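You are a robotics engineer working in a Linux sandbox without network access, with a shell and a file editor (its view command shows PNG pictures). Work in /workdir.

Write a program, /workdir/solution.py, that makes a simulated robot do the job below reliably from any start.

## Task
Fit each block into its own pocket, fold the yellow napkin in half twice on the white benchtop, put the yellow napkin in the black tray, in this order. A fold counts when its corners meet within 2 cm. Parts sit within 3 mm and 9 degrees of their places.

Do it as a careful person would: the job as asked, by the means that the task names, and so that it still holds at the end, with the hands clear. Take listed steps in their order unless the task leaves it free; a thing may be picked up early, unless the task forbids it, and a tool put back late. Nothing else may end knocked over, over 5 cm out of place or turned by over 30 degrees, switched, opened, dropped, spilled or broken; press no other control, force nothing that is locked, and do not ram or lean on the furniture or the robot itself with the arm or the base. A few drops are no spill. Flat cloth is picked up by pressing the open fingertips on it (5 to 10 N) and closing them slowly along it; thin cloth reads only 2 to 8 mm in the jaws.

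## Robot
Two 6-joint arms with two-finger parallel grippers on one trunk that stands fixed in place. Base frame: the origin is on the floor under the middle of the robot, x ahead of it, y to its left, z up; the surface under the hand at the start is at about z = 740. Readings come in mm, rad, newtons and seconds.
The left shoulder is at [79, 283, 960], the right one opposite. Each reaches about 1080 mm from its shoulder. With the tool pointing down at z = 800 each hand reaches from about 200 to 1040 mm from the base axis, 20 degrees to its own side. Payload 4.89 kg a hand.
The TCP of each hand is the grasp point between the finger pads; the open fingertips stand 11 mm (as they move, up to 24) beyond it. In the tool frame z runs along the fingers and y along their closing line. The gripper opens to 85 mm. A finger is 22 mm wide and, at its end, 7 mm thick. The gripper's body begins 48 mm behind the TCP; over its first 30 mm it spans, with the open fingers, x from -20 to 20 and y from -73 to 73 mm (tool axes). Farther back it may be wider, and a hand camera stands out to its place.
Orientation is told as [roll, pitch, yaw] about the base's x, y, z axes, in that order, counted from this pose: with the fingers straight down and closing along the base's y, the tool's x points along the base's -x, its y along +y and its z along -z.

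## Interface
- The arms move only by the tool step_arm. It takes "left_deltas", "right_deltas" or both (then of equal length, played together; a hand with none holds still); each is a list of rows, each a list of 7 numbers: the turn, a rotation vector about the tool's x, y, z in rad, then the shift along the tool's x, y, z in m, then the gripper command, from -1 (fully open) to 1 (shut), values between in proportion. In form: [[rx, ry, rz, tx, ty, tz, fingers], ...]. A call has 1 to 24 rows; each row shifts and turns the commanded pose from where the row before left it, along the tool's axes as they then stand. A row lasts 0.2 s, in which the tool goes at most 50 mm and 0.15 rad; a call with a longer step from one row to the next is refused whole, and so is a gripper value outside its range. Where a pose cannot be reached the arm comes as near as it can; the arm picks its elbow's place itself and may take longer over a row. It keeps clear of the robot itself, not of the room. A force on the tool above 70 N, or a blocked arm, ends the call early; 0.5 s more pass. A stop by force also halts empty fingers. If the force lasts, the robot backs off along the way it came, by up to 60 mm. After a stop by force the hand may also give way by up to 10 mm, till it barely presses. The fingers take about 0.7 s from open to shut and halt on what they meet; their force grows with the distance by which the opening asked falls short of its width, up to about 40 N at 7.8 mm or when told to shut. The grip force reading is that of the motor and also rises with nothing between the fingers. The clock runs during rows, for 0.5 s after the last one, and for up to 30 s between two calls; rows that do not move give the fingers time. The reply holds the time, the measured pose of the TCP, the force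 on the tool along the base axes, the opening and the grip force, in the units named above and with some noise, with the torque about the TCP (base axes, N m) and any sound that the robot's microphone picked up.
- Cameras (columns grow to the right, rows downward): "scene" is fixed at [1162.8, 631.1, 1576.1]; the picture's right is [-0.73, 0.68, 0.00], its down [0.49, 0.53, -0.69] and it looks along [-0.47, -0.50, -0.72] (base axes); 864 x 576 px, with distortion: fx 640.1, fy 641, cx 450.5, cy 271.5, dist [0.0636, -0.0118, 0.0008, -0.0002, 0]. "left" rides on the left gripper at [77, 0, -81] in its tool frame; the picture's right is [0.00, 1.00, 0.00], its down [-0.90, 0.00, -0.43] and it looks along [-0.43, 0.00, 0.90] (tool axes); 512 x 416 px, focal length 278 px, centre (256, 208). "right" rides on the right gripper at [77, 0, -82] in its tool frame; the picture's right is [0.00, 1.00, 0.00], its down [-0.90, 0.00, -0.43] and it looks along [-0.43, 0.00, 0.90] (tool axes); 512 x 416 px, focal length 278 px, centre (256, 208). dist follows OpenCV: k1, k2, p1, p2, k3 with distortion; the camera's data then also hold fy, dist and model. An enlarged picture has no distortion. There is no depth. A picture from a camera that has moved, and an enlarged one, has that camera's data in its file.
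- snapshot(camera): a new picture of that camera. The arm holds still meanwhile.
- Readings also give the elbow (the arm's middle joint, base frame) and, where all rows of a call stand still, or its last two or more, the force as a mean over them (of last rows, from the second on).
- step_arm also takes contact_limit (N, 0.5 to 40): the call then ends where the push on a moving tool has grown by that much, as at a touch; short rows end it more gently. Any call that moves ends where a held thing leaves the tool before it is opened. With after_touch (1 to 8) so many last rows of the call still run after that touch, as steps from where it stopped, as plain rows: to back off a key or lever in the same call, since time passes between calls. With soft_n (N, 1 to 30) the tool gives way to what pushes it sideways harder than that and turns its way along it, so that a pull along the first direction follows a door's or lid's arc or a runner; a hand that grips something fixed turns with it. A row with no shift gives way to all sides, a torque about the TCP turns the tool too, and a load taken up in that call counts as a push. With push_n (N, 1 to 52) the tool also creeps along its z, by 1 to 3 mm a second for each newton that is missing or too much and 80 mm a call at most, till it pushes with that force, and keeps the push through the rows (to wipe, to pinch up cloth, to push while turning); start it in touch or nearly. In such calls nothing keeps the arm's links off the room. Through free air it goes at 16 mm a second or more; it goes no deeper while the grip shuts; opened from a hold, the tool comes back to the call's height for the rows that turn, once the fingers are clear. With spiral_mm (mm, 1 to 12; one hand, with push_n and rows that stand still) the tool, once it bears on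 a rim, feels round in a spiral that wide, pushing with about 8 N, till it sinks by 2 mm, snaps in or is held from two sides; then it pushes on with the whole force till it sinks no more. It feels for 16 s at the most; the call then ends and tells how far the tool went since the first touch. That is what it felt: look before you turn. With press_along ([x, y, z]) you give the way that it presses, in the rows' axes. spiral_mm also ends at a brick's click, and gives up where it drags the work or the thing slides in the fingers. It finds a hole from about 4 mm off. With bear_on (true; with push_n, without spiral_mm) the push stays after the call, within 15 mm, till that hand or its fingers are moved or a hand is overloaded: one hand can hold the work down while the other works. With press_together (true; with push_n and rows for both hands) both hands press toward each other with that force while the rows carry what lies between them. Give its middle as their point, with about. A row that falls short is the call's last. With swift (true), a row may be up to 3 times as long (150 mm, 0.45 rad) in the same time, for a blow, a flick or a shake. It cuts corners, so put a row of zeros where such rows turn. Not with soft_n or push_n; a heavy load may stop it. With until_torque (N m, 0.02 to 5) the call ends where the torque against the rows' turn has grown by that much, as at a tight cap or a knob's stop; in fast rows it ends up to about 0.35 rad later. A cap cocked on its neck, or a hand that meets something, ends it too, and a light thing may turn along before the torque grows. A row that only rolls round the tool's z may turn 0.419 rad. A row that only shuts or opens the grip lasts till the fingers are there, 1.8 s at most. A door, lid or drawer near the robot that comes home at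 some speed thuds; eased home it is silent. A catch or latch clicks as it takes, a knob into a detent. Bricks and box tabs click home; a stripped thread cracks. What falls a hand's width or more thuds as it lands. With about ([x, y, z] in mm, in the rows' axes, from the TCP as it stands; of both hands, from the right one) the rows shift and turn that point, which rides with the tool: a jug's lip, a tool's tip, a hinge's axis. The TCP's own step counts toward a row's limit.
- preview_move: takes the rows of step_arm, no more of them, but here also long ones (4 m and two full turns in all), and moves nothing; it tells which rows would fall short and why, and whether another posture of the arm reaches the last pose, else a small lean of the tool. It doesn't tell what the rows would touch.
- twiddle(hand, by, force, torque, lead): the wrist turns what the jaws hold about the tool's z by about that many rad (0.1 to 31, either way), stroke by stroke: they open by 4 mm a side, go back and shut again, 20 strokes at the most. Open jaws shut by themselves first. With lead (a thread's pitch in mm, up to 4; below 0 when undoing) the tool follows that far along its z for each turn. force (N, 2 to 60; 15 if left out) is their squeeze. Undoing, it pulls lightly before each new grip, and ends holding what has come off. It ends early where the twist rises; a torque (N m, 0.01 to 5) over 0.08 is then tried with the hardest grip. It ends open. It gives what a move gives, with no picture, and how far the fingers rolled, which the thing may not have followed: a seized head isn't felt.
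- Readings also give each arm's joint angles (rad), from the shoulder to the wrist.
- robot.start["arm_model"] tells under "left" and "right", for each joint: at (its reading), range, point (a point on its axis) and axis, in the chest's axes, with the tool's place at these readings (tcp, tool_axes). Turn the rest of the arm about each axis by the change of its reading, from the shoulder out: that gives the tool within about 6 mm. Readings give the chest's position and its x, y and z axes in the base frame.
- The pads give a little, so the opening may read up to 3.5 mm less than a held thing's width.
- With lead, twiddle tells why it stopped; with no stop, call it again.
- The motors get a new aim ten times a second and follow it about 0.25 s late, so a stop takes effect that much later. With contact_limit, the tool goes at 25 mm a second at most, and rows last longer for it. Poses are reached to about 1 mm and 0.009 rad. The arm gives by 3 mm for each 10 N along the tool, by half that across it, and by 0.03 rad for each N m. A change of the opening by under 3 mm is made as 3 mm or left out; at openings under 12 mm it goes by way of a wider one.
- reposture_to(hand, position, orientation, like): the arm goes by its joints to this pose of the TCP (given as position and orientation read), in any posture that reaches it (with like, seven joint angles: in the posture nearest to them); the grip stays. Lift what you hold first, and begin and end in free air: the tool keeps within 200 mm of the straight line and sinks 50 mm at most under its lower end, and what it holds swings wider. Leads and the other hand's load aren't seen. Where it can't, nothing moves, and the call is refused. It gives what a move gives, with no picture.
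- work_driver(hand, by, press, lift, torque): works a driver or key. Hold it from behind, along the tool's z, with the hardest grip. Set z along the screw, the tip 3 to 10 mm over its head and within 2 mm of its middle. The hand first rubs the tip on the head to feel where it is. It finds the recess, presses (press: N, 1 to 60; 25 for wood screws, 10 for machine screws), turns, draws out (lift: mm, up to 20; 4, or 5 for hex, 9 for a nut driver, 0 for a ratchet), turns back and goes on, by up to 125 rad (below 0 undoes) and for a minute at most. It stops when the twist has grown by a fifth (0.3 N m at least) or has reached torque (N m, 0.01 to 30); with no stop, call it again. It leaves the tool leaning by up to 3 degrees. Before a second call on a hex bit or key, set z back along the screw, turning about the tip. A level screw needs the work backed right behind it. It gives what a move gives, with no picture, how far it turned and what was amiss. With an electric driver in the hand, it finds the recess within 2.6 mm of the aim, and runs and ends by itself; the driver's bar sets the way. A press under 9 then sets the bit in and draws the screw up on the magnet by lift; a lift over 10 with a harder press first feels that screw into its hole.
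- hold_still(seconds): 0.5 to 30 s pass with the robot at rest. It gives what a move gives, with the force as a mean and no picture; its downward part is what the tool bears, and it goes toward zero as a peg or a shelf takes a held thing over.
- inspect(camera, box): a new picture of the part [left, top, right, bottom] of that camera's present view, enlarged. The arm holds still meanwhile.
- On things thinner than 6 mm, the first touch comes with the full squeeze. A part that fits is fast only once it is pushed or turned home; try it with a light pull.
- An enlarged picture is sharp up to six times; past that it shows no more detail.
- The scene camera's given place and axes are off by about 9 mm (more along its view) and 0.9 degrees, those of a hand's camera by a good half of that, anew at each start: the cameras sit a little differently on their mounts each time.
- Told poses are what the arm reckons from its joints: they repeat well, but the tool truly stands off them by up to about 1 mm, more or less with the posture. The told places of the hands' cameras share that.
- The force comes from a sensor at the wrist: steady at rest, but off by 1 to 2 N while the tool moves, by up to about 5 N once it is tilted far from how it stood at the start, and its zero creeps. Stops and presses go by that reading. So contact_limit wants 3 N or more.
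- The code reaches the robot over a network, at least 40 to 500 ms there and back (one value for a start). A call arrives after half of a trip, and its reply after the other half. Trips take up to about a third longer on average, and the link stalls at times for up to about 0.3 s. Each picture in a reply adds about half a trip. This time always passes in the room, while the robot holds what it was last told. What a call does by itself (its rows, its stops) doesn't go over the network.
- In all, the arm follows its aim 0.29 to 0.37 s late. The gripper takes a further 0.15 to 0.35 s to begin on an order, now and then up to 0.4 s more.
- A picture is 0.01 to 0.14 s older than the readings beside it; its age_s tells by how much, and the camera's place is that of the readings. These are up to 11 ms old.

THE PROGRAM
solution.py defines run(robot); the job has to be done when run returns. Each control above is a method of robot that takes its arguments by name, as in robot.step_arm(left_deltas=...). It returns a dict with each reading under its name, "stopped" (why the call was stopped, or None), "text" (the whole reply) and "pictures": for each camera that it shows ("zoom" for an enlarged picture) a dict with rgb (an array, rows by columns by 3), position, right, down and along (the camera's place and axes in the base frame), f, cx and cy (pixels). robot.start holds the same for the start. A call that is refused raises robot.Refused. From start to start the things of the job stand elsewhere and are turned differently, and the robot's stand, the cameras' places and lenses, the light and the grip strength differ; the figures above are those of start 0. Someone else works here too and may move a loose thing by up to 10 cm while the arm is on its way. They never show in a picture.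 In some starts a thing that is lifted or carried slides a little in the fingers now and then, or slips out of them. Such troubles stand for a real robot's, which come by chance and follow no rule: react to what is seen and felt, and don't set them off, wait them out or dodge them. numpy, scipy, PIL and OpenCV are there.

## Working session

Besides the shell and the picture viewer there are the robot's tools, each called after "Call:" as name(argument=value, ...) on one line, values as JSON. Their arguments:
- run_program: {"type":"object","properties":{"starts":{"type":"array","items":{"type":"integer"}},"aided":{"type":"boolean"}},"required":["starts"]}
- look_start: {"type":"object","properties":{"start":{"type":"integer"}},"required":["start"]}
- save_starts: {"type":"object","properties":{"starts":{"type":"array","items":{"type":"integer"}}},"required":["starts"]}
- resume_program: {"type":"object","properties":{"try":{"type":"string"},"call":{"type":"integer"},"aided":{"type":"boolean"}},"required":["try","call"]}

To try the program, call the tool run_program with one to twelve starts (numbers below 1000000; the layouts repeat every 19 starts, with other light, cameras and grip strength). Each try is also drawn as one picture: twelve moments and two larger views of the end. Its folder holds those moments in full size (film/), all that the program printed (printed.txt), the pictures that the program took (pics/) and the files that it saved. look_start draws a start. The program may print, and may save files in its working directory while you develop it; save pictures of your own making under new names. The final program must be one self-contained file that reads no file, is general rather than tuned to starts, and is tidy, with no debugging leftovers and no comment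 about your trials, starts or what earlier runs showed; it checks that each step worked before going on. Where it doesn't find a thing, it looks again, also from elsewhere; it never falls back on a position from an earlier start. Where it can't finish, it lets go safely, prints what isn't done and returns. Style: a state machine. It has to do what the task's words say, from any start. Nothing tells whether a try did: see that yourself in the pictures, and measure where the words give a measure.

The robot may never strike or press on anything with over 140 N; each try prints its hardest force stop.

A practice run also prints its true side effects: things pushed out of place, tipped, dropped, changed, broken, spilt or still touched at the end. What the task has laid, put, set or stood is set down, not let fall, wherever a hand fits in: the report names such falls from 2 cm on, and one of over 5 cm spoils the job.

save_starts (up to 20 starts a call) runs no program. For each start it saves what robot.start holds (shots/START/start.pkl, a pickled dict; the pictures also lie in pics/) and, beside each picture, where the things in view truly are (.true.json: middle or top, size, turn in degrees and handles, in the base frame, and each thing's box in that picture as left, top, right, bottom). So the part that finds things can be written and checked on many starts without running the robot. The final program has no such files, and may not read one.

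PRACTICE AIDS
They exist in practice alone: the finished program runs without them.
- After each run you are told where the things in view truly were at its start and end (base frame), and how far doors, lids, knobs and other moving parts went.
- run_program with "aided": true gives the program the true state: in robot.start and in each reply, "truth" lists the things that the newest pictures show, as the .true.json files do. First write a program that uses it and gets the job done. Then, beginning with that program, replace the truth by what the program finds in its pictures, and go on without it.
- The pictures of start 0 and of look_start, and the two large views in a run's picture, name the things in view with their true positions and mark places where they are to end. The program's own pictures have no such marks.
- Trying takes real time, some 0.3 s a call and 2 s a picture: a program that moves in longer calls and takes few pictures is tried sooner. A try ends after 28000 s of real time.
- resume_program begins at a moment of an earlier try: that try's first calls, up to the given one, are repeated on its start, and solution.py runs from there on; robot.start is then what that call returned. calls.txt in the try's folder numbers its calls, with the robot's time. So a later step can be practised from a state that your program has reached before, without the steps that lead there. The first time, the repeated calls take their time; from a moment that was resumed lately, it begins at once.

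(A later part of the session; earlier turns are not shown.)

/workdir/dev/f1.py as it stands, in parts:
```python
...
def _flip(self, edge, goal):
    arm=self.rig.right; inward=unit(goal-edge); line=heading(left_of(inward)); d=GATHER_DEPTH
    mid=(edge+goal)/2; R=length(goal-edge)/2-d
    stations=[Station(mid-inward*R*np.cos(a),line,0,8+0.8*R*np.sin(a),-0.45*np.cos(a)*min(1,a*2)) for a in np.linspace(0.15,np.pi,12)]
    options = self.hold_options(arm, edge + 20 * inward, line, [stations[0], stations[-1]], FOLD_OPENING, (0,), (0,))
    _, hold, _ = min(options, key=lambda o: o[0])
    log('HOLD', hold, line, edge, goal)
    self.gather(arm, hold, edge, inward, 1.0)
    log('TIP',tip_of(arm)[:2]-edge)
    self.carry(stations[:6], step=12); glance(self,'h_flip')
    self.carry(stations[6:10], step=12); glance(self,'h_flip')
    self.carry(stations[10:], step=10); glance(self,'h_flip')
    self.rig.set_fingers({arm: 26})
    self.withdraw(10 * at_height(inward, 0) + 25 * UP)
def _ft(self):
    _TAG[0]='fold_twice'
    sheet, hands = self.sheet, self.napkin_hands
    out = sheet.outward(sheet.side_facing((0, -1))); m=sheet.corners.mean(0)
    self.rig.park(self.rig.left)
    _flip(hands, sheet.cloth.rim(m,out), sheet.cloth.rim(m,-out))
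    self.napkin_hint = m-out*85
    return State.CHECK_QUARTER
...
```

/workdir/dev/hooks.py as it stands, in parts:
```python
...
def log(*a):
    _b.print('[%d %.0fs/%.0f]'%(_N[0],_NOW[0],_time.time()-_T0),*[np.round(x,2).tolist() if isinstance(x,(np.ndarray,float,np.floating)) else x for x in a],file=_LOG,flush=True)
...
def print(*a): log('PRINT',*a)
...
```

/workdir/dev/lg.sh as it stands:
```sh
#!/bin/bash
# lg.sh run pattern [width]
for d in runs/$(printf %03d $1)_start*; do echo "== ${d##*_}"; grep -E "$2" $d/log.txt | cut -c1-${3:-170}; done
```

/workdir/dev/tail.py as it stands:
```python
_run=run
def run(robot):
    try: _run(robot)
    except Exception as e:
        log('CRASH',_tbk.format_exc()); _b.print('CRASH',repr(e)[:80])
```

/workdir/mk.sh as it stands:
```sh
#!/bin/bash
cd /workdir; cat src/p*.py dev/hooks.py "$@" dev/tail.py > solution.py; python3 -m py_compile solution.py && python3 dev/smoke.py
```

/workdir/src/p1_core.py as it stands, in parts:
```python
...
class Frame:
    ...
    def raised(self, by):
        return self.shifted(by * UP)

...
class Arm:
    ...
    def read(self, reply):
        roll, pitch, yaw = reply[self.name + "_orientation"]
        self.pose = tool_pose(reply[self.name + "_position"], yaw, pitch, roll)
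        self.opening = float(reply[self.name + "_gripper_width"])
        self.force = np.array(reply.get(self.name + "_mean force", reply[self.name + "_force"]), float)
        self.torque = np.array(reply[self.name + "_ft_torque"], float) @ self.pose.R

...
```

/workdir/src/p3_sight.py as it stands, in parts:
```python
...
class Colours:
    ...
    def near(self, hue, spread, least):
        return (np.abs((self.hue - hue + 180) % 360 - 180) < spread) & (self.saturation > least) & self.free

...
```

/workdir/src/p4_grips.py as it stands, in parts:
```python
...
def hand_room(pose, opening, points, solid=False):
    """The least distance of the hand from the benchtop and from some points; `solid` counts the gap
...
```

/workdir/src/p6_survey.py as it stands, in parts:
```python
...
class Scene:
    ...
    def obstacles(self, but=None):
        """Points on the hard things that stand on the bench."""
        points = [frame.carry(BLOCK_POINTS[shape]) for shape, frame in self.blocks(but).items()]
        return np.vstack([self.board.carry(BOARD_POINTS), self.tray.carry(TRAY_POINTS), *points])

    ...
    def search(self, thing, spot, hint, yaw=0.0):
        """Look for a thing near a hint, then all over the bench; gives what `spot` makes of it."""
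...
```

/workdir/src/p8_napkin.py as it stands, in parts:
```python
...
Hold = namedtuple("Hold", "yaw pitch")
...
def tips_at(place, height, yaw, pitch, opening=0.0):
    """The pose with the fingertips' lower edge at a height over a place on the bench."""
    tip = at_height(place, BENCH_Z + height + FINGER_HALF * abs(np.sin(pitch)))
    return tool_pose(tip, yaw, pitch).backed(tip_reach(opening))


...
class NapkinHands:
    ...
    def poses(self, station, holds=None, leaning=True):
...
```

View /workdir/v/a.png

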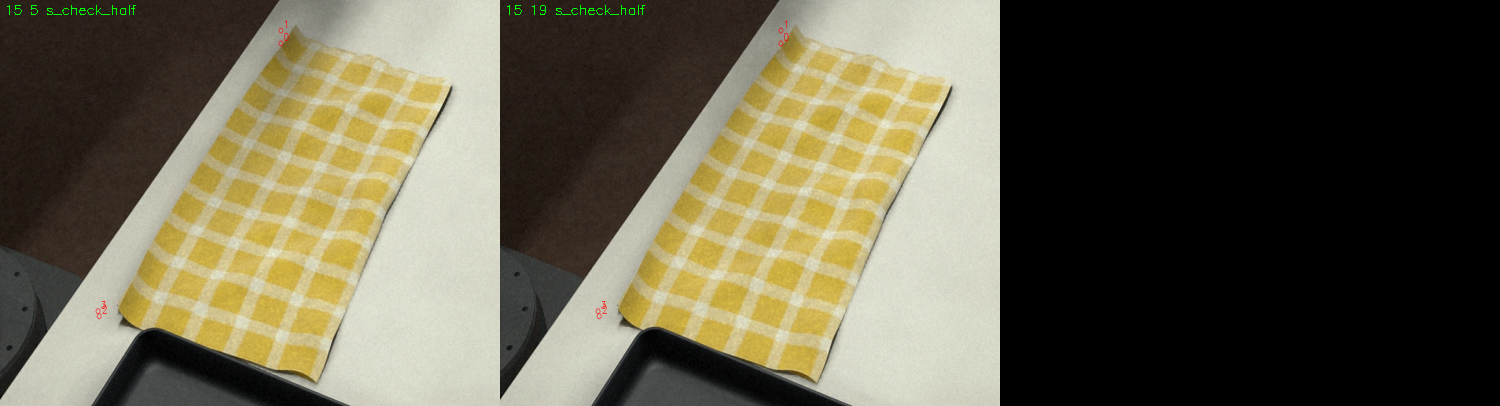

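```bash
cd /workdir; sed -i 's/side_facing((0, -1))/side_facing((0, 1))/' dev/f1.py; ./mk.sh dev/resume521.py dev/f1.py
```

```text
smoke ok
```

Call:
resume_program(try="032_start15", call=333, aided=true)

```text
start 15: the program ran to its end; ended at 639 s after 10 calls; force stops 0; side effects: none; picture: runs/044_start15/film.png
truly, at the start (base frame, mm): block board middle [955.0, 77.0, 750.0], turned 40.0 degrees; square block middle [925.0, 253.0, 761.0], turned 166.0 degrees; round block middle [708.0, 32.0, 761.0], turned -103.0 degrees; hexagonal block middle [652.0, -49.0, 761.0], turned -45.0 degrees; triangular block middle [817.0, 362.0, 761.0], turned 133.0 degrees; oblong block middle [677.0, 112.0, 761.0], turned -30.0 degrees; half-round block middle [810.0, 13.0, 761.0], turned -86.0 degrees; pentagonal block middle [741.0, 303.0, 761.0], turned 18.0 degrees; oval block middle [792.0, 108.0, 761.0], turned -159.0 degrees; trapezoid block middle [647.0, 395.0, 761.0], turned -75.0 degrees; yellow napkin middle [818.0, -199.0, 760.0], its own corners [[808.0, -108.0, 741.0], [742.0, -179.0, 741.0], [819.0, -292.0, 741.0], [905.0, -139.0, 741.0]], 27% lying open; white benchtop top [925.0, -150.0, 740.0], turned -90.0 degrees; kit tray top [770.0, -485.0, 744.0], turned -90.0 degrees; black tray middle [770.0, -485.0, 755.0], turned -90.0 degrees
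truly, at the end (base frame, mm): block board middle [955.0, 77.0, 750.0], turned 40.0 degrees; square block middle [877.0, 84.0, 768.0], turned 129.0 degrees; round block middle [919.0, 119.0, 768.0], turned -95.0 degrees; hexagonal block middle [962.0, 155.0, 768.0], turned -21.0 degrees; triangular block middle [910.0, 37.0, 768.0], turned 160.0 degrees; oblong block middle [955.0, 77.0, 768.0], turned 39.0 degrees; half-round block middle [997.0, 114.0, 768.0], turned 40.0 degrees; pentagonal block middle [948.0, 0.0, 768.0], turned -33.0 degrees; oval block middle [990.0, 34.0, 768.0], turned -141.0 degrees; trapezoid block middle [1034.0, 69.0, 768.0], turned 40.0 degrees; yellow napkin middle [682.0, -213.0, 742.0], its own corners [[608.0, -48.0, 741.0], [610.0, -52.0, 756.0], [618.0, -387.0, 753.0], [611.0, -379.0, 747.0]], 50% lying open; white benchtop top [925.0, -150.0, 740.0], turned -90.0 degrees; kit tray top [770.0, -521.0, 744.0], turned -90.0 degrees
CRASH ValueError('min() iterable argument is empty')
```

```bash
cd /workdir; dev/lg.sh 44 'PRINT|CRASH|GAPS|GATHER|TIP|HOLD|NAP' 200; python3 dev/sh.py 3 500 44_15 p_fold,h_flip,s_check_quarter,check_quarter
```

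```text
== start15
[4 633s/6] NAP check_half [[608, -48, 741], [610, -52, 756], [618, -387, 753], [611, -379, 747]] open 0.5 top 757.0
[4 633s/6] GAPS check_half [15, 339, 331, 335, 327, 12] MAX 339
[6 639s/10] CRASH Traceback (most recent call last):Traceback (most recent call last):
  File "/workdir/dev/sh.py", line 22, in <module>
    cv2.imwrite('v/a.png',np.vstack([np.hstack(ims[i:i+cols]) for i in range(0,len(ims),cols)]))
                          ~~~~~~~~~^^^^^^^^^^^^^^^^^^^^^^^^^^^^^^^^^^^^^^^^^^^^^^^^^^^^^^^^^^^^
    return _nx.concatenate(arrs, 0, dtype=dtype, casting=casting)
           ~~~~~~~~~~~~~~~^^^^^^^^^^^^^^^^^^^^^^^^^^^^^^^^^^^^^^^
ValueError: need at least one array to concatenate
```

View /workdir/v/a.png

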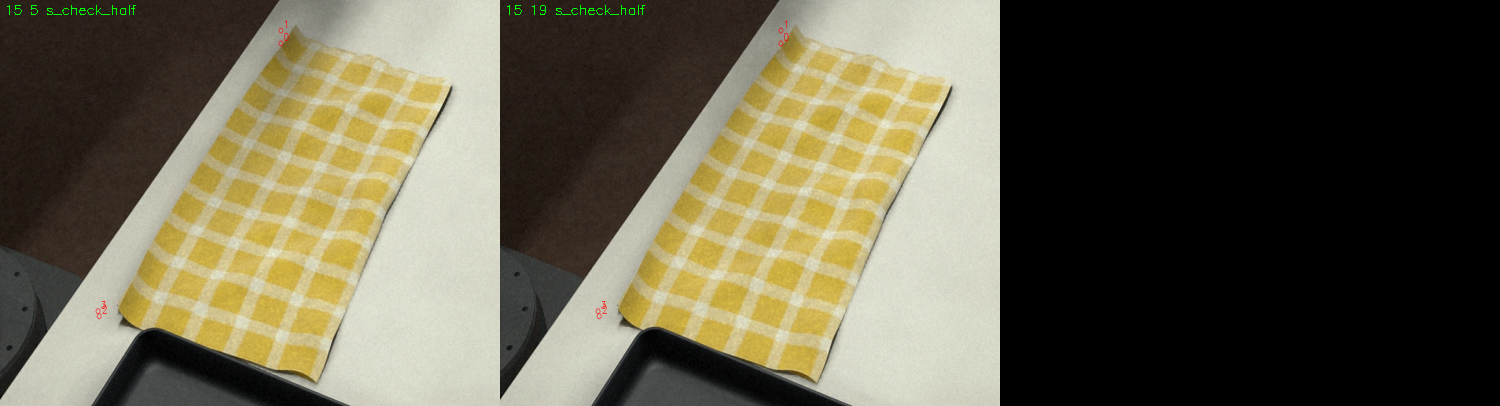

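```bash
cd /workdir; python3 - <<'EOF'
s=open('dev/f1.py').read()
s=s.replace("    _, hold, _ = min(options, key=lambda o: o[0])\n","    hold=Hold(0.0,0.0); ob=self.scene.obstacles(); log('ROOM',hand_room(tips_at(edge+20*inward,0,line,0,50).raised(5),50,ob,True),hand_room(self.poses(stations[-1],{arm:hold})[arm].raised(5),25,ob))\n")
open('dev/f1.py','w').write(s)
EOF
./mk.sh dev/resume521.py dev/f1.py; grep -n "def hand_room" -A22 src/p4*.py
```

```text
smoke ok
22:def hand_room(pose, opening, points, solid=False):
23-    """The least distance of the hand from the benchtop and from some points; `solid` counts the gap
24-    between the fingers as part of the hand."""
25-    boxes = hand_boxes(opening) + solid * [((-11, 11), (-opening / 2, opening / 2), (-45, tip_reach(opening)))]
26-    boxes = np.sort(np.array(boxes, float), axis=2)
27-    middle, half = boxes.mean(2), (boxes[..., 1] - boxes[..., 0]) / 2
28-    room = (pose.carry(middle)[:, 2] - half @ np.abs(pose.R[2])).min() - BENCH_Z
29-    near = points[length(points - pose.p) < 190]
30-    if len(near):
31-        beyond = np.abs(pose.local(near)[:, None] - middle) - half
32-        room = min(room, (length(np.maximum(beyond, 0)) + np.minimum(beyond.max(2), 0)).min())
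33-    return room
34-
35-
36-def jaws_on(shape, line):
37-    """The point midway between the jaws, and their opening, when they close on a block along a line."""
38-    across = shape.section @ towards(line)
39-    along = shape.section @ left_of(towards(line))
40-    touching = along[(across > across.max() - 0.5) | (across < across.min() + 0.5)]
41-    middle = towards(line) * (across.max() + across.min()) + left_of(towards(line)) * (touching.max() + touching.min())
42-    return middle / 2, float(np.ptp(across))
43-
44-
```

Call:
resume_program(try="032_start15", call=333, aided=true)

```text
start 15: the program ran to its end; ended at 673 s after 27 calls; force stops 0; side effects: none; picture: runs/045_start15/film.png
truly, at the start (base frame, mm): block board middle [955.0, 77.0, 750.0], turned 40.0 degrees; square block middle [925.0, 253.0, 761.0], turned 166.0 degrees; round block middle [708.0, 32.0, 761.0], turned -103.0 degrees; hexagonal block middle [652.0, -49.0, 761.0], turned -45.0 degrees; triangular block middle [817.0, 362.0, 761.0], turned 133.0 degrees; oblong block middle [677.0, 112.0, 761.0], turned -30.0 degrees; half-round block middle [810.0, 13.0, 761.0], turned -86.0 degrees; pentagonal block middle [741.0, 303.0, 761.0], turned 18.0 degrees; oval block middle [792.0, 108.0, 761.0], turned -159.0 degrees; trapezoid block middle [647.0, 395.0, 761.0], turned -75.0 degrees; yellow napkin middle [818.0, -199.0, 760.0], its own corners [[808.0, -108.0, 741.0], [742.0, -179.0, 741.0], [819.0, -292.0, 741.0], [905.0, -139.0, 741.0]], 27% lying open; white benchtop top [925.0, -150.0, 740.0], turned -90.0 degrees; kit tray top [770.0, -485.0, 744.0], turned -90.0 degrees; black tray middle [770.0, -485.0, 755.0], turned -90.0 degrees
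truly, at the end (base frame, mm): block board middle [955.0, 77.0, 750.0], turned 40.0 degrees; square block middle [877.0, 84.0, 768.0], turned 129.0 degrees; round block middle [919.0, 119.0, 768.0], turned -95.0 degrees; hexagonal block middle [962.0, 155.0, 768.0], turned -21.0 degrees; triangular block middle [910.0, 37.0, 768.0], turned 160.0 degrees; oblong block middle [955.0, 77.0, 768.0], turned 39.0 degrees; half-round block middle [997.0, 114.0, 768.0], turned 40.0 degrees; pentagonal block middle [948.0, 0.0, 768.0], turned -33.0 degrees; oval block middle [990.0, 34.0, 768.0], turned -141.0 degrees; trapezoid block middle [1034.0, 69.0, 768.0], turned 40.0 degrees; yellow napkin middle [685.0, -315.0, 746.0], its own corners [[626.0, -385.0, 765.0], [666.0, -400.0, 756.0], [615.0, -389.0, 753.0], [609.0, -380.0, 748.0]], 26% lying open; white benchtop top [925.0, -150.0, 740.0], turned -90.0 degrees; kit tray top [770.0, -521.0, 744.0], turned -90.0 degrees
```

```bash
cd /workdir; dev/lg.sh 45 'PRINT|CRASH|GAPS|GATHER|TIP|HOLD|NAP|ROOM' 200; python3 dev/sh.py 3 500 45_15 p_fold,h_flip,s_check_quarter,check_quarter
```

```text
== start15
[4 633s/9] NAP check_half [[608, -48, 741], [610, -52, 756], [618, -387, 753], [611, -379, 747]] open 0.5 top 757.0
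[4 633s/9] GAPS check_half [15, 339, 331, 335, 327, 12] MAX 339
[6 639s/13] ROOM 5.0 -0.46
[6 639s/13] HOLD Hold(yaw=0.0, pitch=0.0) 0.04 [677.18, -48.55] [691.95, -382.72]
[9 650s/31] GATHERED 3.7
[10 650s/32] TIP [3.6, -29.02]
[12 654s/51] NAP h_flip [[634, -216, 866], [671, -212, 886], [615, -384, 753], [609, -376, 747]] open 0.31 top 886.0
[14 658s/65] NAP h_flip [[640, -342, 817], [678, -351, 832], [615, -384, 753], [609, -376, 747]] open 0.24 top 832.0
[16 661s/75] NAP h_flip [[643, -360, 779], [679, -370, 777], [616, -384, 754], [609, -376, 749]] open 0.24 top 789.0
[22 673s/95] NAP check_quarter [[626, -385, 765], [666, -400, 756], [615, -389, 753], [609, -380, 748]] open 0.26 top 774.0
[22 673s/95] GAPS check_quarter [43, 16, 24, 52, 60, 11] MAX 61
[23 673s/96] PRINT Gave up at STOW: the napkin is not in the tray, folded twice.
```

View /workdir/v/a.png

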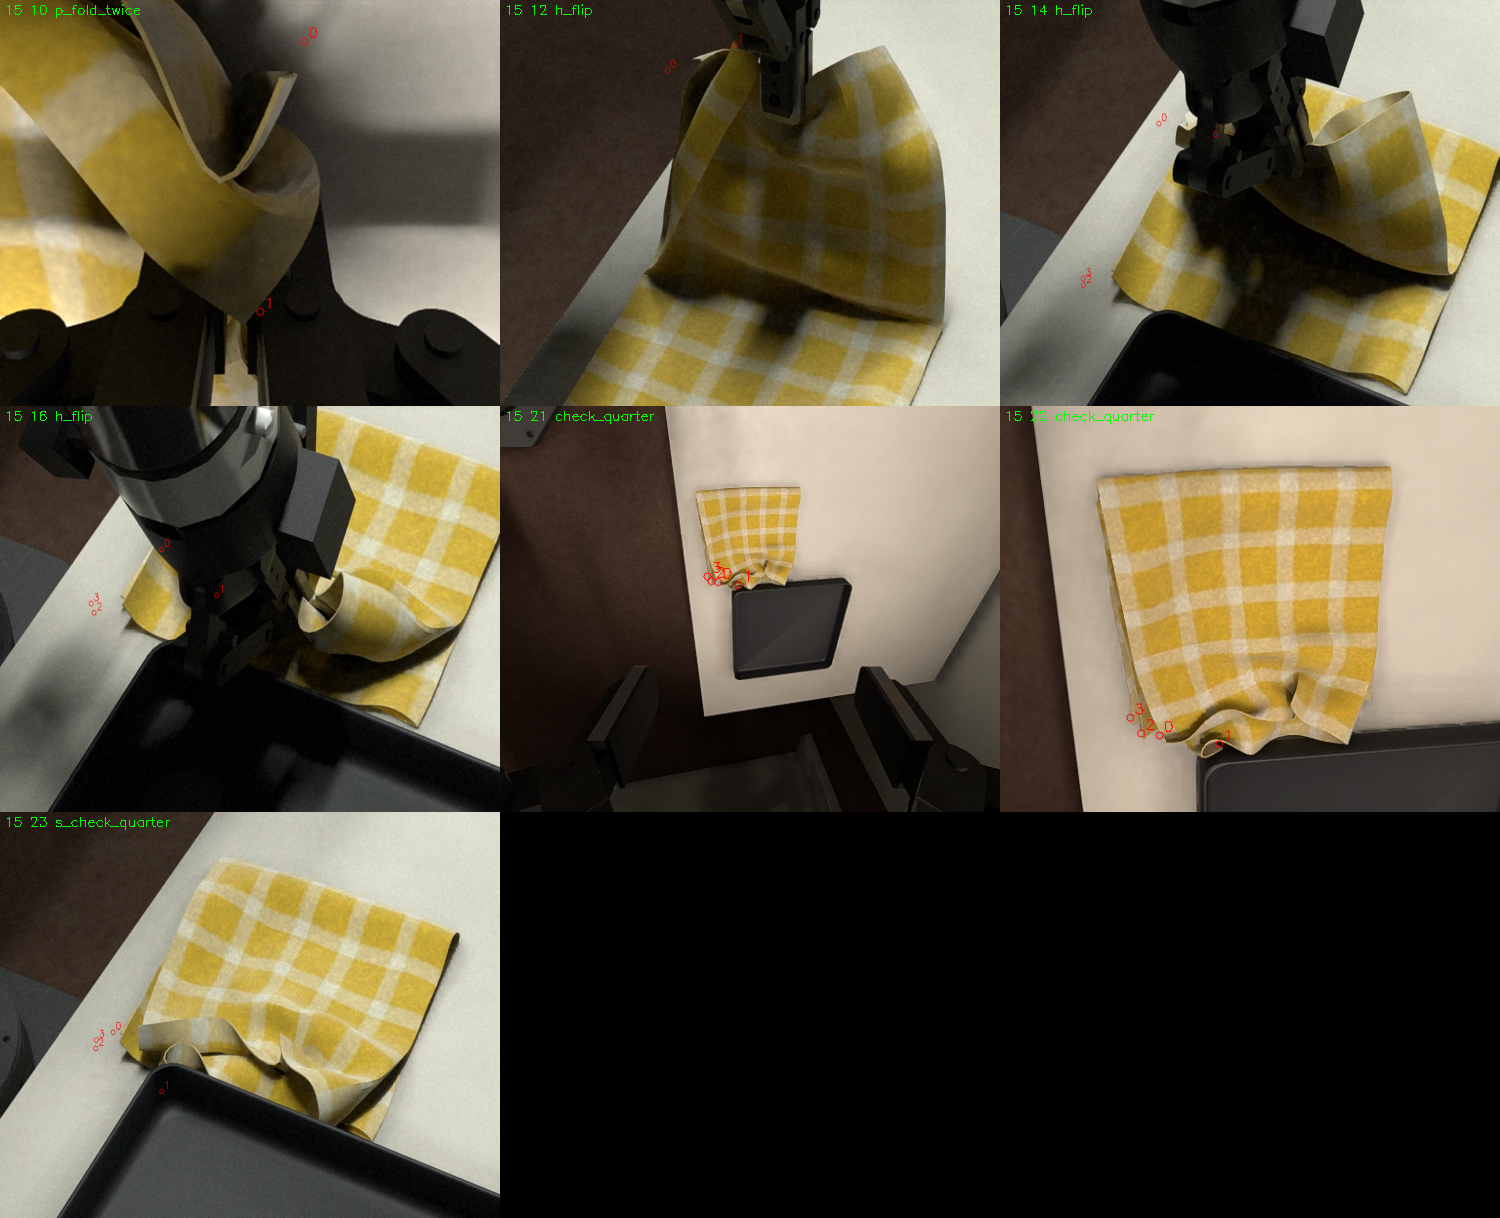

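```bash
cd /workdir; cat dev/y1.py dev/y2.py; dev/lg.sh 39 'TRIAL|RESULT|SLIP|PINCHED|PRINT|NAP t' 170 | head -40
```

```text
def truth(job):
    job.rig.call('snapshot',camera='scene'); return own().copy()
def stretch(job,O):
    H,rig=job.napkin_hands,job.rig; o=np.argsort(-O[:,1]); x=O[:,0].mean()
    P={rig.left:np.array([x+45,O[o[1],1]-22]),rig.right:np.array([x+45,O[o[2],1]+22])}
    g=Grasp(0,P,ACROSS,{rig.left:Hold(0,0),rig.right:Hold(np.pi,0)},50)
    poses=H.approach(g); H.touch_down(poses); d=max(0,(338-(O[o[1],1]-O[o[2],1]))/2)+2
    n=int(d/6)+1
    rig.play({a:[a.still()]*2+[a.row(a.pose,a.pose.shifted((0,a.side*d/n,0)))]*n for a in poses},push_n=8,press_along=straight_down(poses[rig.left]))
    H.withdraw(20*UP)
def trial(job,off,force,opening,mode='',leans=(0.3,0.3),inset=17):
    H,rig=job.napkin_hands,job.rig; O=truth(job); o=np.argsort(-O[:,1])
    a,b=O[o[:2],:2].mean(0),O[o[2:],:2].mean(0); u=unit(a-b); v=-left_of(u); m=(a+b)/2+off*u
    P={rig.left:m+inset*v,rig.right:m+(170-17)*v}
    g=Grasp(0,P,heading(v),{rig.left:Hold(0,-leans[0]),rig.right:Hold(0,leans[1])},opening)
    poses=H.approach(g)
    for arms in ([[rig.right],[rig.left]] if 'seq' in mode else [[rig.left],[rig.right]]):
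        H.close_along(arms,H.press({a:poses[a] for a in arms},force))
        if 'lift' in mode and arms==[rig.right]: rig.go({rig.right:[rig.right.pose.raised(35)]},step=10)
    Q=truth(job); w=[a.opening for a in rig.arms]
    mv=(Q-O)[:,:2]@u; log('TRIAL',off,force,opening,mode,leans,inset,'jaws',w,'+end',[(int(k),int(-mv[k])) for k in sorted(o[:2])],'-end',[(int(k),int(mv[k])) for k in sorted(o[2:])])
    rig.set_fingers({a:30 for a in rig.arms}); H.withdraw(50*UP); stretch(job,truth(job))
def run(robot):
    job=resumed(robot)
    for t in TRIALS:
        try: trial(job,*t)
        except Trouble as e: log('TRIAL',t,e); job.rig.set_fingers({a:40 for a in job.rig.arms}); job.napkin_hands.holds=dict.fromkeys(job.rig.arms); job.napkin_hands.withdraw(30*UP)
TRIALS=[(0,20,74,'seq'),(-68,12,74,'seq'),(68,20,50,'seq'),(-34,12,74,'seq lift'),(34,16,60,'seq'),(-102,7,74,'seq')]
== start15
[12 663s/105] TRIAL 0 20 74 seq (0.3, 0.3) 17 jaws [3.3, 0.0] +end [(0, 39), (1, 45)] -end [(2, 41), (3, 39)]
[30 708s/253] TRIAL -68 12 74 seq (0.3, 0.3) 17 jaws [3.3, 2.2] +end [(0, 41), (1, 47)] -end [(2, 30), (3, 26)]
[48 756s/426] TRIAL 68 20 50 seq (0.3, 0.3) 17 jaws [2.2, 4.1] +end [(0, 20), (1, 22)] -end [(2, 25), (3, 22)]
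[71 809s/590] TRIAL -34 12 74 seq lift (0.3, 0.3) 17 jaws [6.7, 2.2] +end [(0, 43), (1, 46)] -end [(2, 34), (3, 28)]
[89 852s/722] TRIAL 34 16 60 seq (0.3, 0.3) 17 jaws [5.2, 1.9] +end [(0, 22), (1, 41)] -end [(2, 33), (3, 31)]
[110 897s/875] TRIAL -102 7 74 seq (0.3, 0.3) 17 jaws [3.3, 2.2] +end [(0, 45), (1, 47)] -end [(2, 24), (3, 22)]
```

```bash
cd /workdir; cat > dev/a2.py <<'EOF'
import re,glob,sys,ast,numpy as np
# per fold_once: state before, result
for d in sorted(glob.glob('runs/%03d_*'%int(sys.argv[1]))):
    L=open(d+'/log.txt').read().split('\n')
    for i,l in enumerate(L):
        if 'STATE fold_once' in l:
            def last(k): return [x for x in L[:i] if k in x][-1]
            def nxt(k): return next((x for x in L[i:] if k in x),'')
            if 'PINCH' not in L[i+1] : continue
            O=np.array(ast.literal_eval(re.search(r'\[\[.*\]\]',last('NAP look'))[0]))
            la=last('LACKS').split('LACKS')[1].replace(', ',',').replace('False','0').replace('True','1')
            g=nxt('GAPS check_half'); 
            if not g: continue
            H=np.array(ast.literal_eval(re.search(r'\[\[.*\]\]',nxt('NAP check_half'))[0])); o=np.argsort(-H[:,1])
            pr=[(H[min(a,b)]-H[max(a,b)]).tolist() for a,b in (o[:2],o[2:])]
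            print(d[-2:].strip('t'),l.split()[0][1:],re.search(r'sides (\[.*?\]) misfit (\d+)',last('CLOTH')).groups(),'z',(O[:,2]-740).tolist(),la.strip(),'->',pr,re.search(r'area (\S+)',nxt('CLOTH'))[1])
EOF
python3 dev/a2.py 37 | sed 's/, /,/g'; cat dev/pv.py
```

```text
0 236 ('[333,284,328,268]','9') z [1,1,8,1] [[0,3,1,1,4],[0,-2,4,12,21],[3,1,1,-3,-1],[5,2,2,2,-2]] [0,0,0,1] -> [[3,10,0],[-5,15,1]] 0.48
0 373 ('[325,333,331,326]','55') z [7,1,23,1] [[0,2,1,2,2],[0,0,1,1,2],[-3,4,2,0,10],[3,-6,-6,19,11]] [0,1,0,0] -> [[3,7,0],[2,-7,0]] 0.48
0 494 ('[327,267,335,286]','10') z [32,11,18,1] [[0,0,0,0,3],[0,1,1,1,6],[-6,0,2,1,1],[18,19,14,10,-1]] [0,1,0,0] -> [[-1,1,-1],[5,-7,7]] 0.48
1 272 ('[322,300,329,285]','18') z [1,1,1,1] [[2,1,2,1,0],[-5,-1,5,6,-4],[1,2,3,13,14],[6,3,3,2,1]] [0,0,0,1] -> [[18,29,0],[9,-16,10]] 0.48
1 370 ('[275,328,284,320]','13') z [1,1,2,1] [[-4,0,2,3,9],[2,1,0,2,4],[3,1,3,3,1],[6,2,2,2,2]] [1,0,1,0] -> [[71,-29,0],[-125,31,-31]] 0.6
1 433 ('[334,270,328,292]','16') z [2,1,1,1] [[9,3,1,2,-1],[20,9,0,-5,-3],[-1,2,1,3,-3],[2,1,1,0,2]] [0,0,0,1] -> [[4,9,0],[0,-6,0]] 0.48
11 263 ('[290,318,297,334]','13') z [1,2,1,1] [[0,1,2,1,1],[7,13,2,1,1],[15,-1,-3,1,18],[1,1,-1,1,5]] [1,0,0,0] -> [[-15,8,0],[0,-2,-2]] 0.46
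2 400 ('[277,321,255,329]','9') z [41,16,1,16] [[2,1,2,2,4],[-4,12,0,-1,3],[6,9,18,9,12],[3,3,2,1,25]] [1,0,0,0] -> [[-14,31,1],[-9,-18,-20]] 0.48
3 227 ('[263,324,267,334]','14') z [1,1,11,1] [[3,1,2,4,-4],[1,3,2,1,24],[2,1,2,3,3],[0,0,1,1,3]] [1,0,1,0] -> [[-109,7,-34],[-114,8,-34]] 0.59
3 289 ('[280,329,270,333]','19') z [1,1,3,1] [[2,-3,-1,2,7],[4,2,1,1,16],[4,1,1,1,7],[-2,2,-1,1,1]] [0,0,1,0] -> [[0,8,0],[-11,17,4]] 0.48
3 421 ('[260,325,270,324]','10') z [1,4,1,1] [[-4,15,9,15,19],[7,0,3,0,11],[3,2,3,2,6],[-2,1,2,2,3]] [0,0,1,0] -> [[-4,-9,-1],[5,-6,0]] 0.48
4 228 ('[260,331,262,335]','8') z [2,1,1,1] [[-3,0,1,1,0],[2,0,-1,0,1],[0,1,2,3,1],[1,2,0,0,3]] [1,0,1,0] -> [[-106,9,-34],[-122,12,-32]] 0.59
4 296 ('[255,324,278,335]','15') z [1,1,1,1] [[15,4,-6,16,-6],[2,4,1,1,3],[-1,0,0,2,5],[2,2,0,2,3]] [0,0,1,0] -> [[3,9,1],[12,19,12]] 0.48
6 321 ('[329,265,329,263]','7') z [1,8,26,1] [[0,0,1,1,0],[1,1,-1,1,0],[2,1,1,1,-4],[3,2,0,2,4]] [0,1,0,1] -> [[125,5,31],[-121,-3,-21]] 0.58
7 233 ('[281,328,256,333]','8') z [20,1,1,1] [[17,15,25,-2,-1],[3,1,0,0,0],[4,3,4,3,1],[1,1,0,0,3]] [0,0,1,0] -> [[3,13,1],[-3,8,-2]] 0.48
7 406 ('[329,264,329,265]','13') z [1,2,1,1] [[2,1,2,1,1],[0,1,1,1,-1],[-1,2,0,-3,2],[-1,0,-3,-1,2]] [0,1,0,1] -> [[4,13,0],[-1,5,0]] 0.48
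9 255 ('[325,307,330,309]','16') z [1,1,1,1] [[4,1,2,1,3],[0,1,1,3,1],[-1,1,0,1,2],[2,21,-4,-6,25]] [0,1,0,0] -> [[-1,-11,8],[-3,-28,-1]] 0.48
9 383 ('[257,331,274,331]','13') z [1,1,1,1] [[2,3,3,1,1],[11,3,1,2,1],[10,8,8,-2,6],[2,0,1,-1,2]] [1,0,0,0] -> [[-15,22,-2],[-1,3,0]] 0.48
# pv.py cols w run_start[,..] [tags]: plan views of the napkin with hems, true corners and the pinch places chosen next
exec(open('dev/common.py').read())
import re,ast
cols,w=int(sys.argv[1]),int(sys.argv[2]); ims=[]
for r in sys.argv[3].split(','):
    a,b=r.split('_'); d=f'runs/{int(a):03d}_start{b}'; L=open(d+'/log.txt').read().split('\n')
    nums=[int(l[1:].split()[0]) for l in L if ' CLOTH ' in l]
    for n in nums:
        if len(sys.argv)>4 and str(n) not in sys.argv[4].split(','): continue
        p,k=kpic(f'{d}/k/{n:03d}.pkl'); C=Colours(p,k['tint'])
        c0=see_cloth(p,C,WORKSPACE,np.zeros(p.hand.shape,bool))
        if c0 is None: continue
        plan=Plan(c0.middle-215,c0.middle+215,1.25); c=see_cloth(p,C,plan,np.zeros(p.hand.shape,bool))
        im=np.ascontiguousarray(np.dstack([plan.draw(p,np.float32(p.rgb[...,i]),742) for i in range(3)])); im=np.uint8(np.clip(im*230/max(40,np.percentile(im,99)),0,255))
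        px=lambda q: tuple(int(v) for v in (np.array(q[:2])-plan.low)[::-1]/plan.cell)
        for h in c.hems: cv2.polylines(im,[np.int32([px(q) for q in h.points])],False,(0,160,255),2)
        for q in k['T'].get('yellow napkin',{}).get('own_corners',[]): cv2.circle(im,px(q),3,(255,0,0),-1)
        for l in L:
            if l.startswith(f'[{n} ') and 'PINCH line' in l:
                for m in re.finditer(r"\('([lr])', (\[[^\]]*\])",l): cv2.circle(im,px(ast.literal_eval(m[2])),9,(0,0,255) if m[1]=='l' else (255,0,255),2)
        im=np.ascontiguousarray(im[::-1,::-1]); st=[l.split()[3] for l in L if l.startswith(f'[{n} ') and 'STATE' in l]
        text(im,f'{b} {n} {" ".join(st)}'); ims.append(im)
sheet(ims,cols,w=w)
```

```bash
cd /workdir; python3 dev/pv.py 5 300 37_0,37_1,37_3,37_4,37_6,37_7,37_9 236,272,370,227,228,296,321,406,255,383
```

```text
(no output)
```

View /workdir/v/a.png

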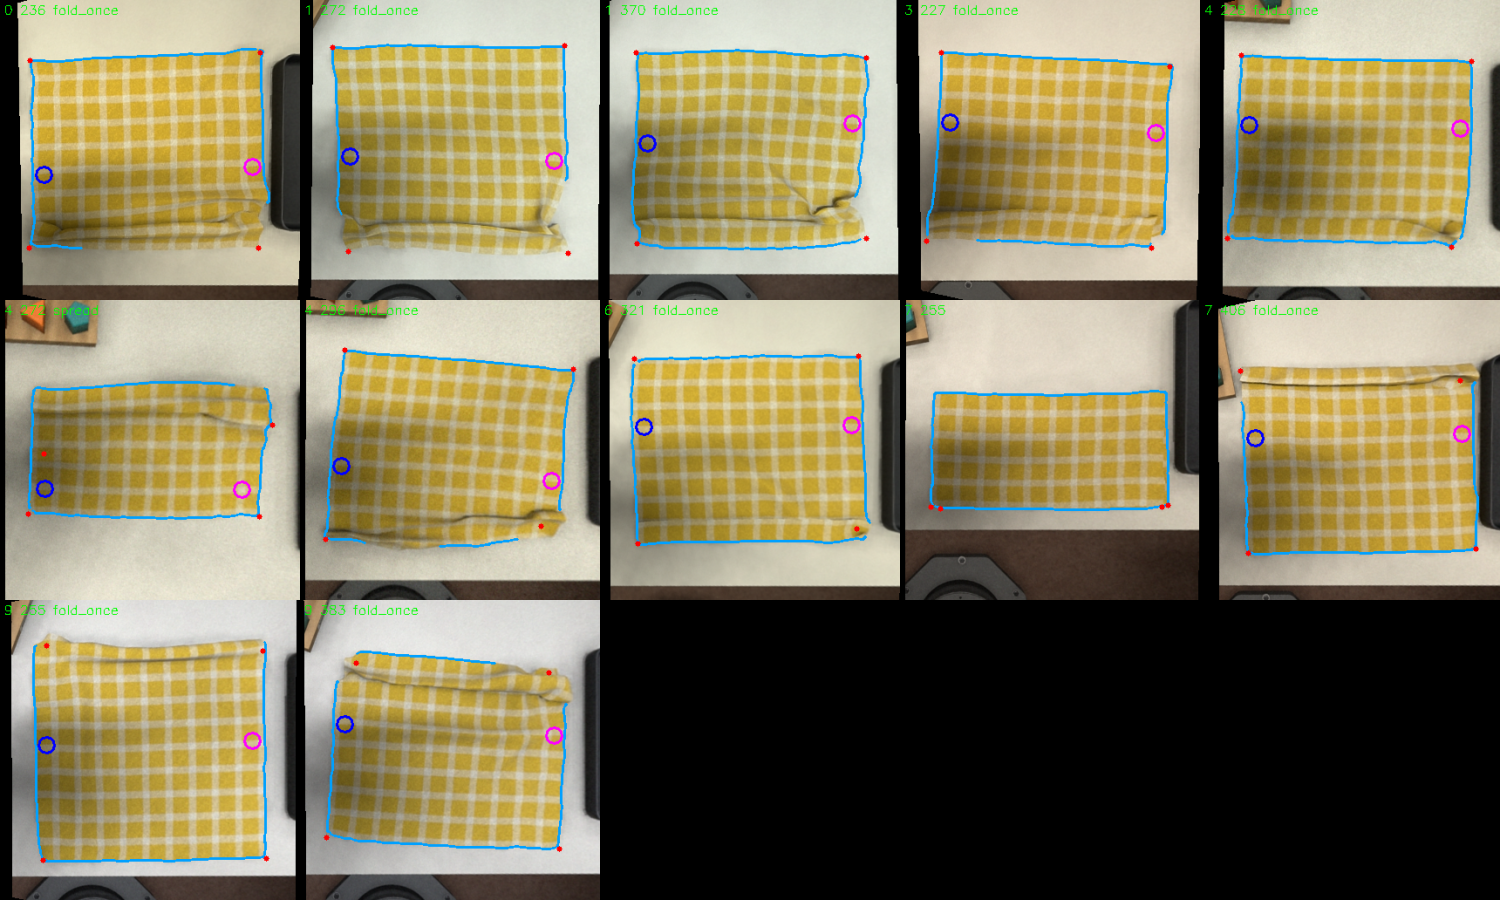

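```bash
cd /workdir; cat > dev/a3.py <<'EOF'
import re,glob,sys,ast,numpy as np
for d in sorted(glob.glob('runs/%03d_*'%int(sys.argv[1]))):
    L=open(d+'/log.txt').read().split('\n')
    for i,l in enumerate(L):
        if 'STATE fold_once' in l:
            def last(k): return [x for x in L[:i] if k in x][-1]
            def nxt(k): return next((x for x in L[i:] if k in x),'')
            A=lambda s: np.array(ast.literal_eval(re.search(r'\[\[.*\]\]',s)[0]))
            if 'PINCH' not in L[i+1] or not nxt('GAPS check_half'): continue
            O,G,H=A(last('NAP look')),A(nxt('NAP h_fold_once')),A(nxt('NAP check_half'))
            if float(re.search(r'area (\S+)',nxt('CLOTH'))[1])>0.55: continue
            o=np.argsort(-H[:,1]); prs=[sorted(p,key=lambda k:O[k,0]) for p in (o[:2],o[2:])]  # near(top), far(bottom)
            n=int(nxt('NAP h_fold_once')[1:].split()[0]); pin=nxt('PINCH line')
            print(d[-2:].strip('t'),n,'flat',[int(O[a,1]-O[b,1]) for a,b in prs],'hang top-bot',[(G[a]-G[b]).tolist() for a,b in prs],'w',[int(G[prs[0][k],1]-G[prs[1][k],1]) for k in (0,1)],'laid',[(H[a]-H[b]).tolist() for a,b in prs],'w',[int(H[prs[0][k],1]-H[prs[1][k],1]) for k in (0,1)],re.search(r'line (\S+)',pin)[1],nxt('PINCHED').split('PINCHED')[1])
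EOF
python3 dev/a3.py 37 | sed 's/, /,/g'; python3 dev/sh.py 4 380 37_0,37_1,37_9,37_7 h_fold_once,s_check_half
```

```text
0 250 flat [1,3] hang top-bot [[0,11,1],[-2,14,-3]] w [331,334] laid [[3,10,0],[-5,15,1]] w [332,337] 0.04  [2.8,2.0]
0 383 flat [-47,-103] hang top-bot [[-16,-6,-4],[-7,-10,-1]] w [327,323] laid [[-3,-7,0],[2,-7,0]] w [336,336] 0.15  [3.2,2.0]
0 505 flat [-2,-20] hang top-bot [[-1,7,1],[-37,4,6]] w [315,312] laid [[1,-1,1],[5,-7,7]] w [331,325] 0.10  [3.2,2.0]
1 283 flat [-22,-6] hang top-bot [[1,-27,-19],[-18,-20,11]] w [328,335] laid [[-18,-29,0],[9,-16,10]] w [324,337] -0.02  [4.1,4.4]
1 444 flat [-15,-9] hang top-bot [[-5,-8,-1],[-6,-7,0]] w [333,334] laid [[-4,-9,0],[0,-6,0]] w [334,337] 0.01  [4.8,4.1]
11 275 flat [22,16] hang top-bot [[5,13,-17],[-10,3,0]] w [333,323] laid [[-15,8,0],[0,2,2]] w [338,332] -0.00  [5.2,4.8]
2 412 flat [83,10] hang top-bot [[-5,36,-21],[-21,11,5]] w [327,302] laid [[-14,31,1],[9,18,20]] w [325,312] -0.12  [1.9,2.6]
3 299 flat [7,23] hang top-bot [[-2,8,-3],[-25,17,-2]] w [323,332] laid [[0,8,0],[-11,17,4]] w [326,335] -0.01  [2.0,2.0]
3 435 flat [9,5] hang top-bot [[0,-8,-3],[-10,-9,4]] w [331,330] laid [[-4,-9,-1],[5,-6,0]] w [334,337] -0.07  [2.0,2.0]
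4 310 flat [28,46] hang top-bot [[0,11,1],[-13,21,6]] w [322,332] laid [[3,9,1],[12,19,12]] w [324,334] -0.08  [2.1,2.1]
7 245 flat [5,6] hang top-bot [[0,14,3],[1,3,-4]] w [330,319] laid [[3,13,1],[-3,8,-2]] w [331,326] 0.00  [3.5,1.9]
7 418 flat [-11,-22] hang top-bot [[-12,-15,-1],[-26,-11,-6]] w [321,325] laid [[-4,-13,0],[1,-5,0]] w [327,335] 0.02  [3.5,3.5]
9 266 flat [6,-4] hang top-bot [[-11,11,2],[4,29,4]] w [305,323] laid [[1,11,-8],[3,28,1]] w [310,327] 0.02  [5.1,3.1]
9 395 flat [42,-14] hang top-bot [[8,21,-13],[1,-5,3]] w [330,304] laid [[-15,22,-2],[-1,3,0]] w [335,316] -0.05  [2.3,2.0]
```

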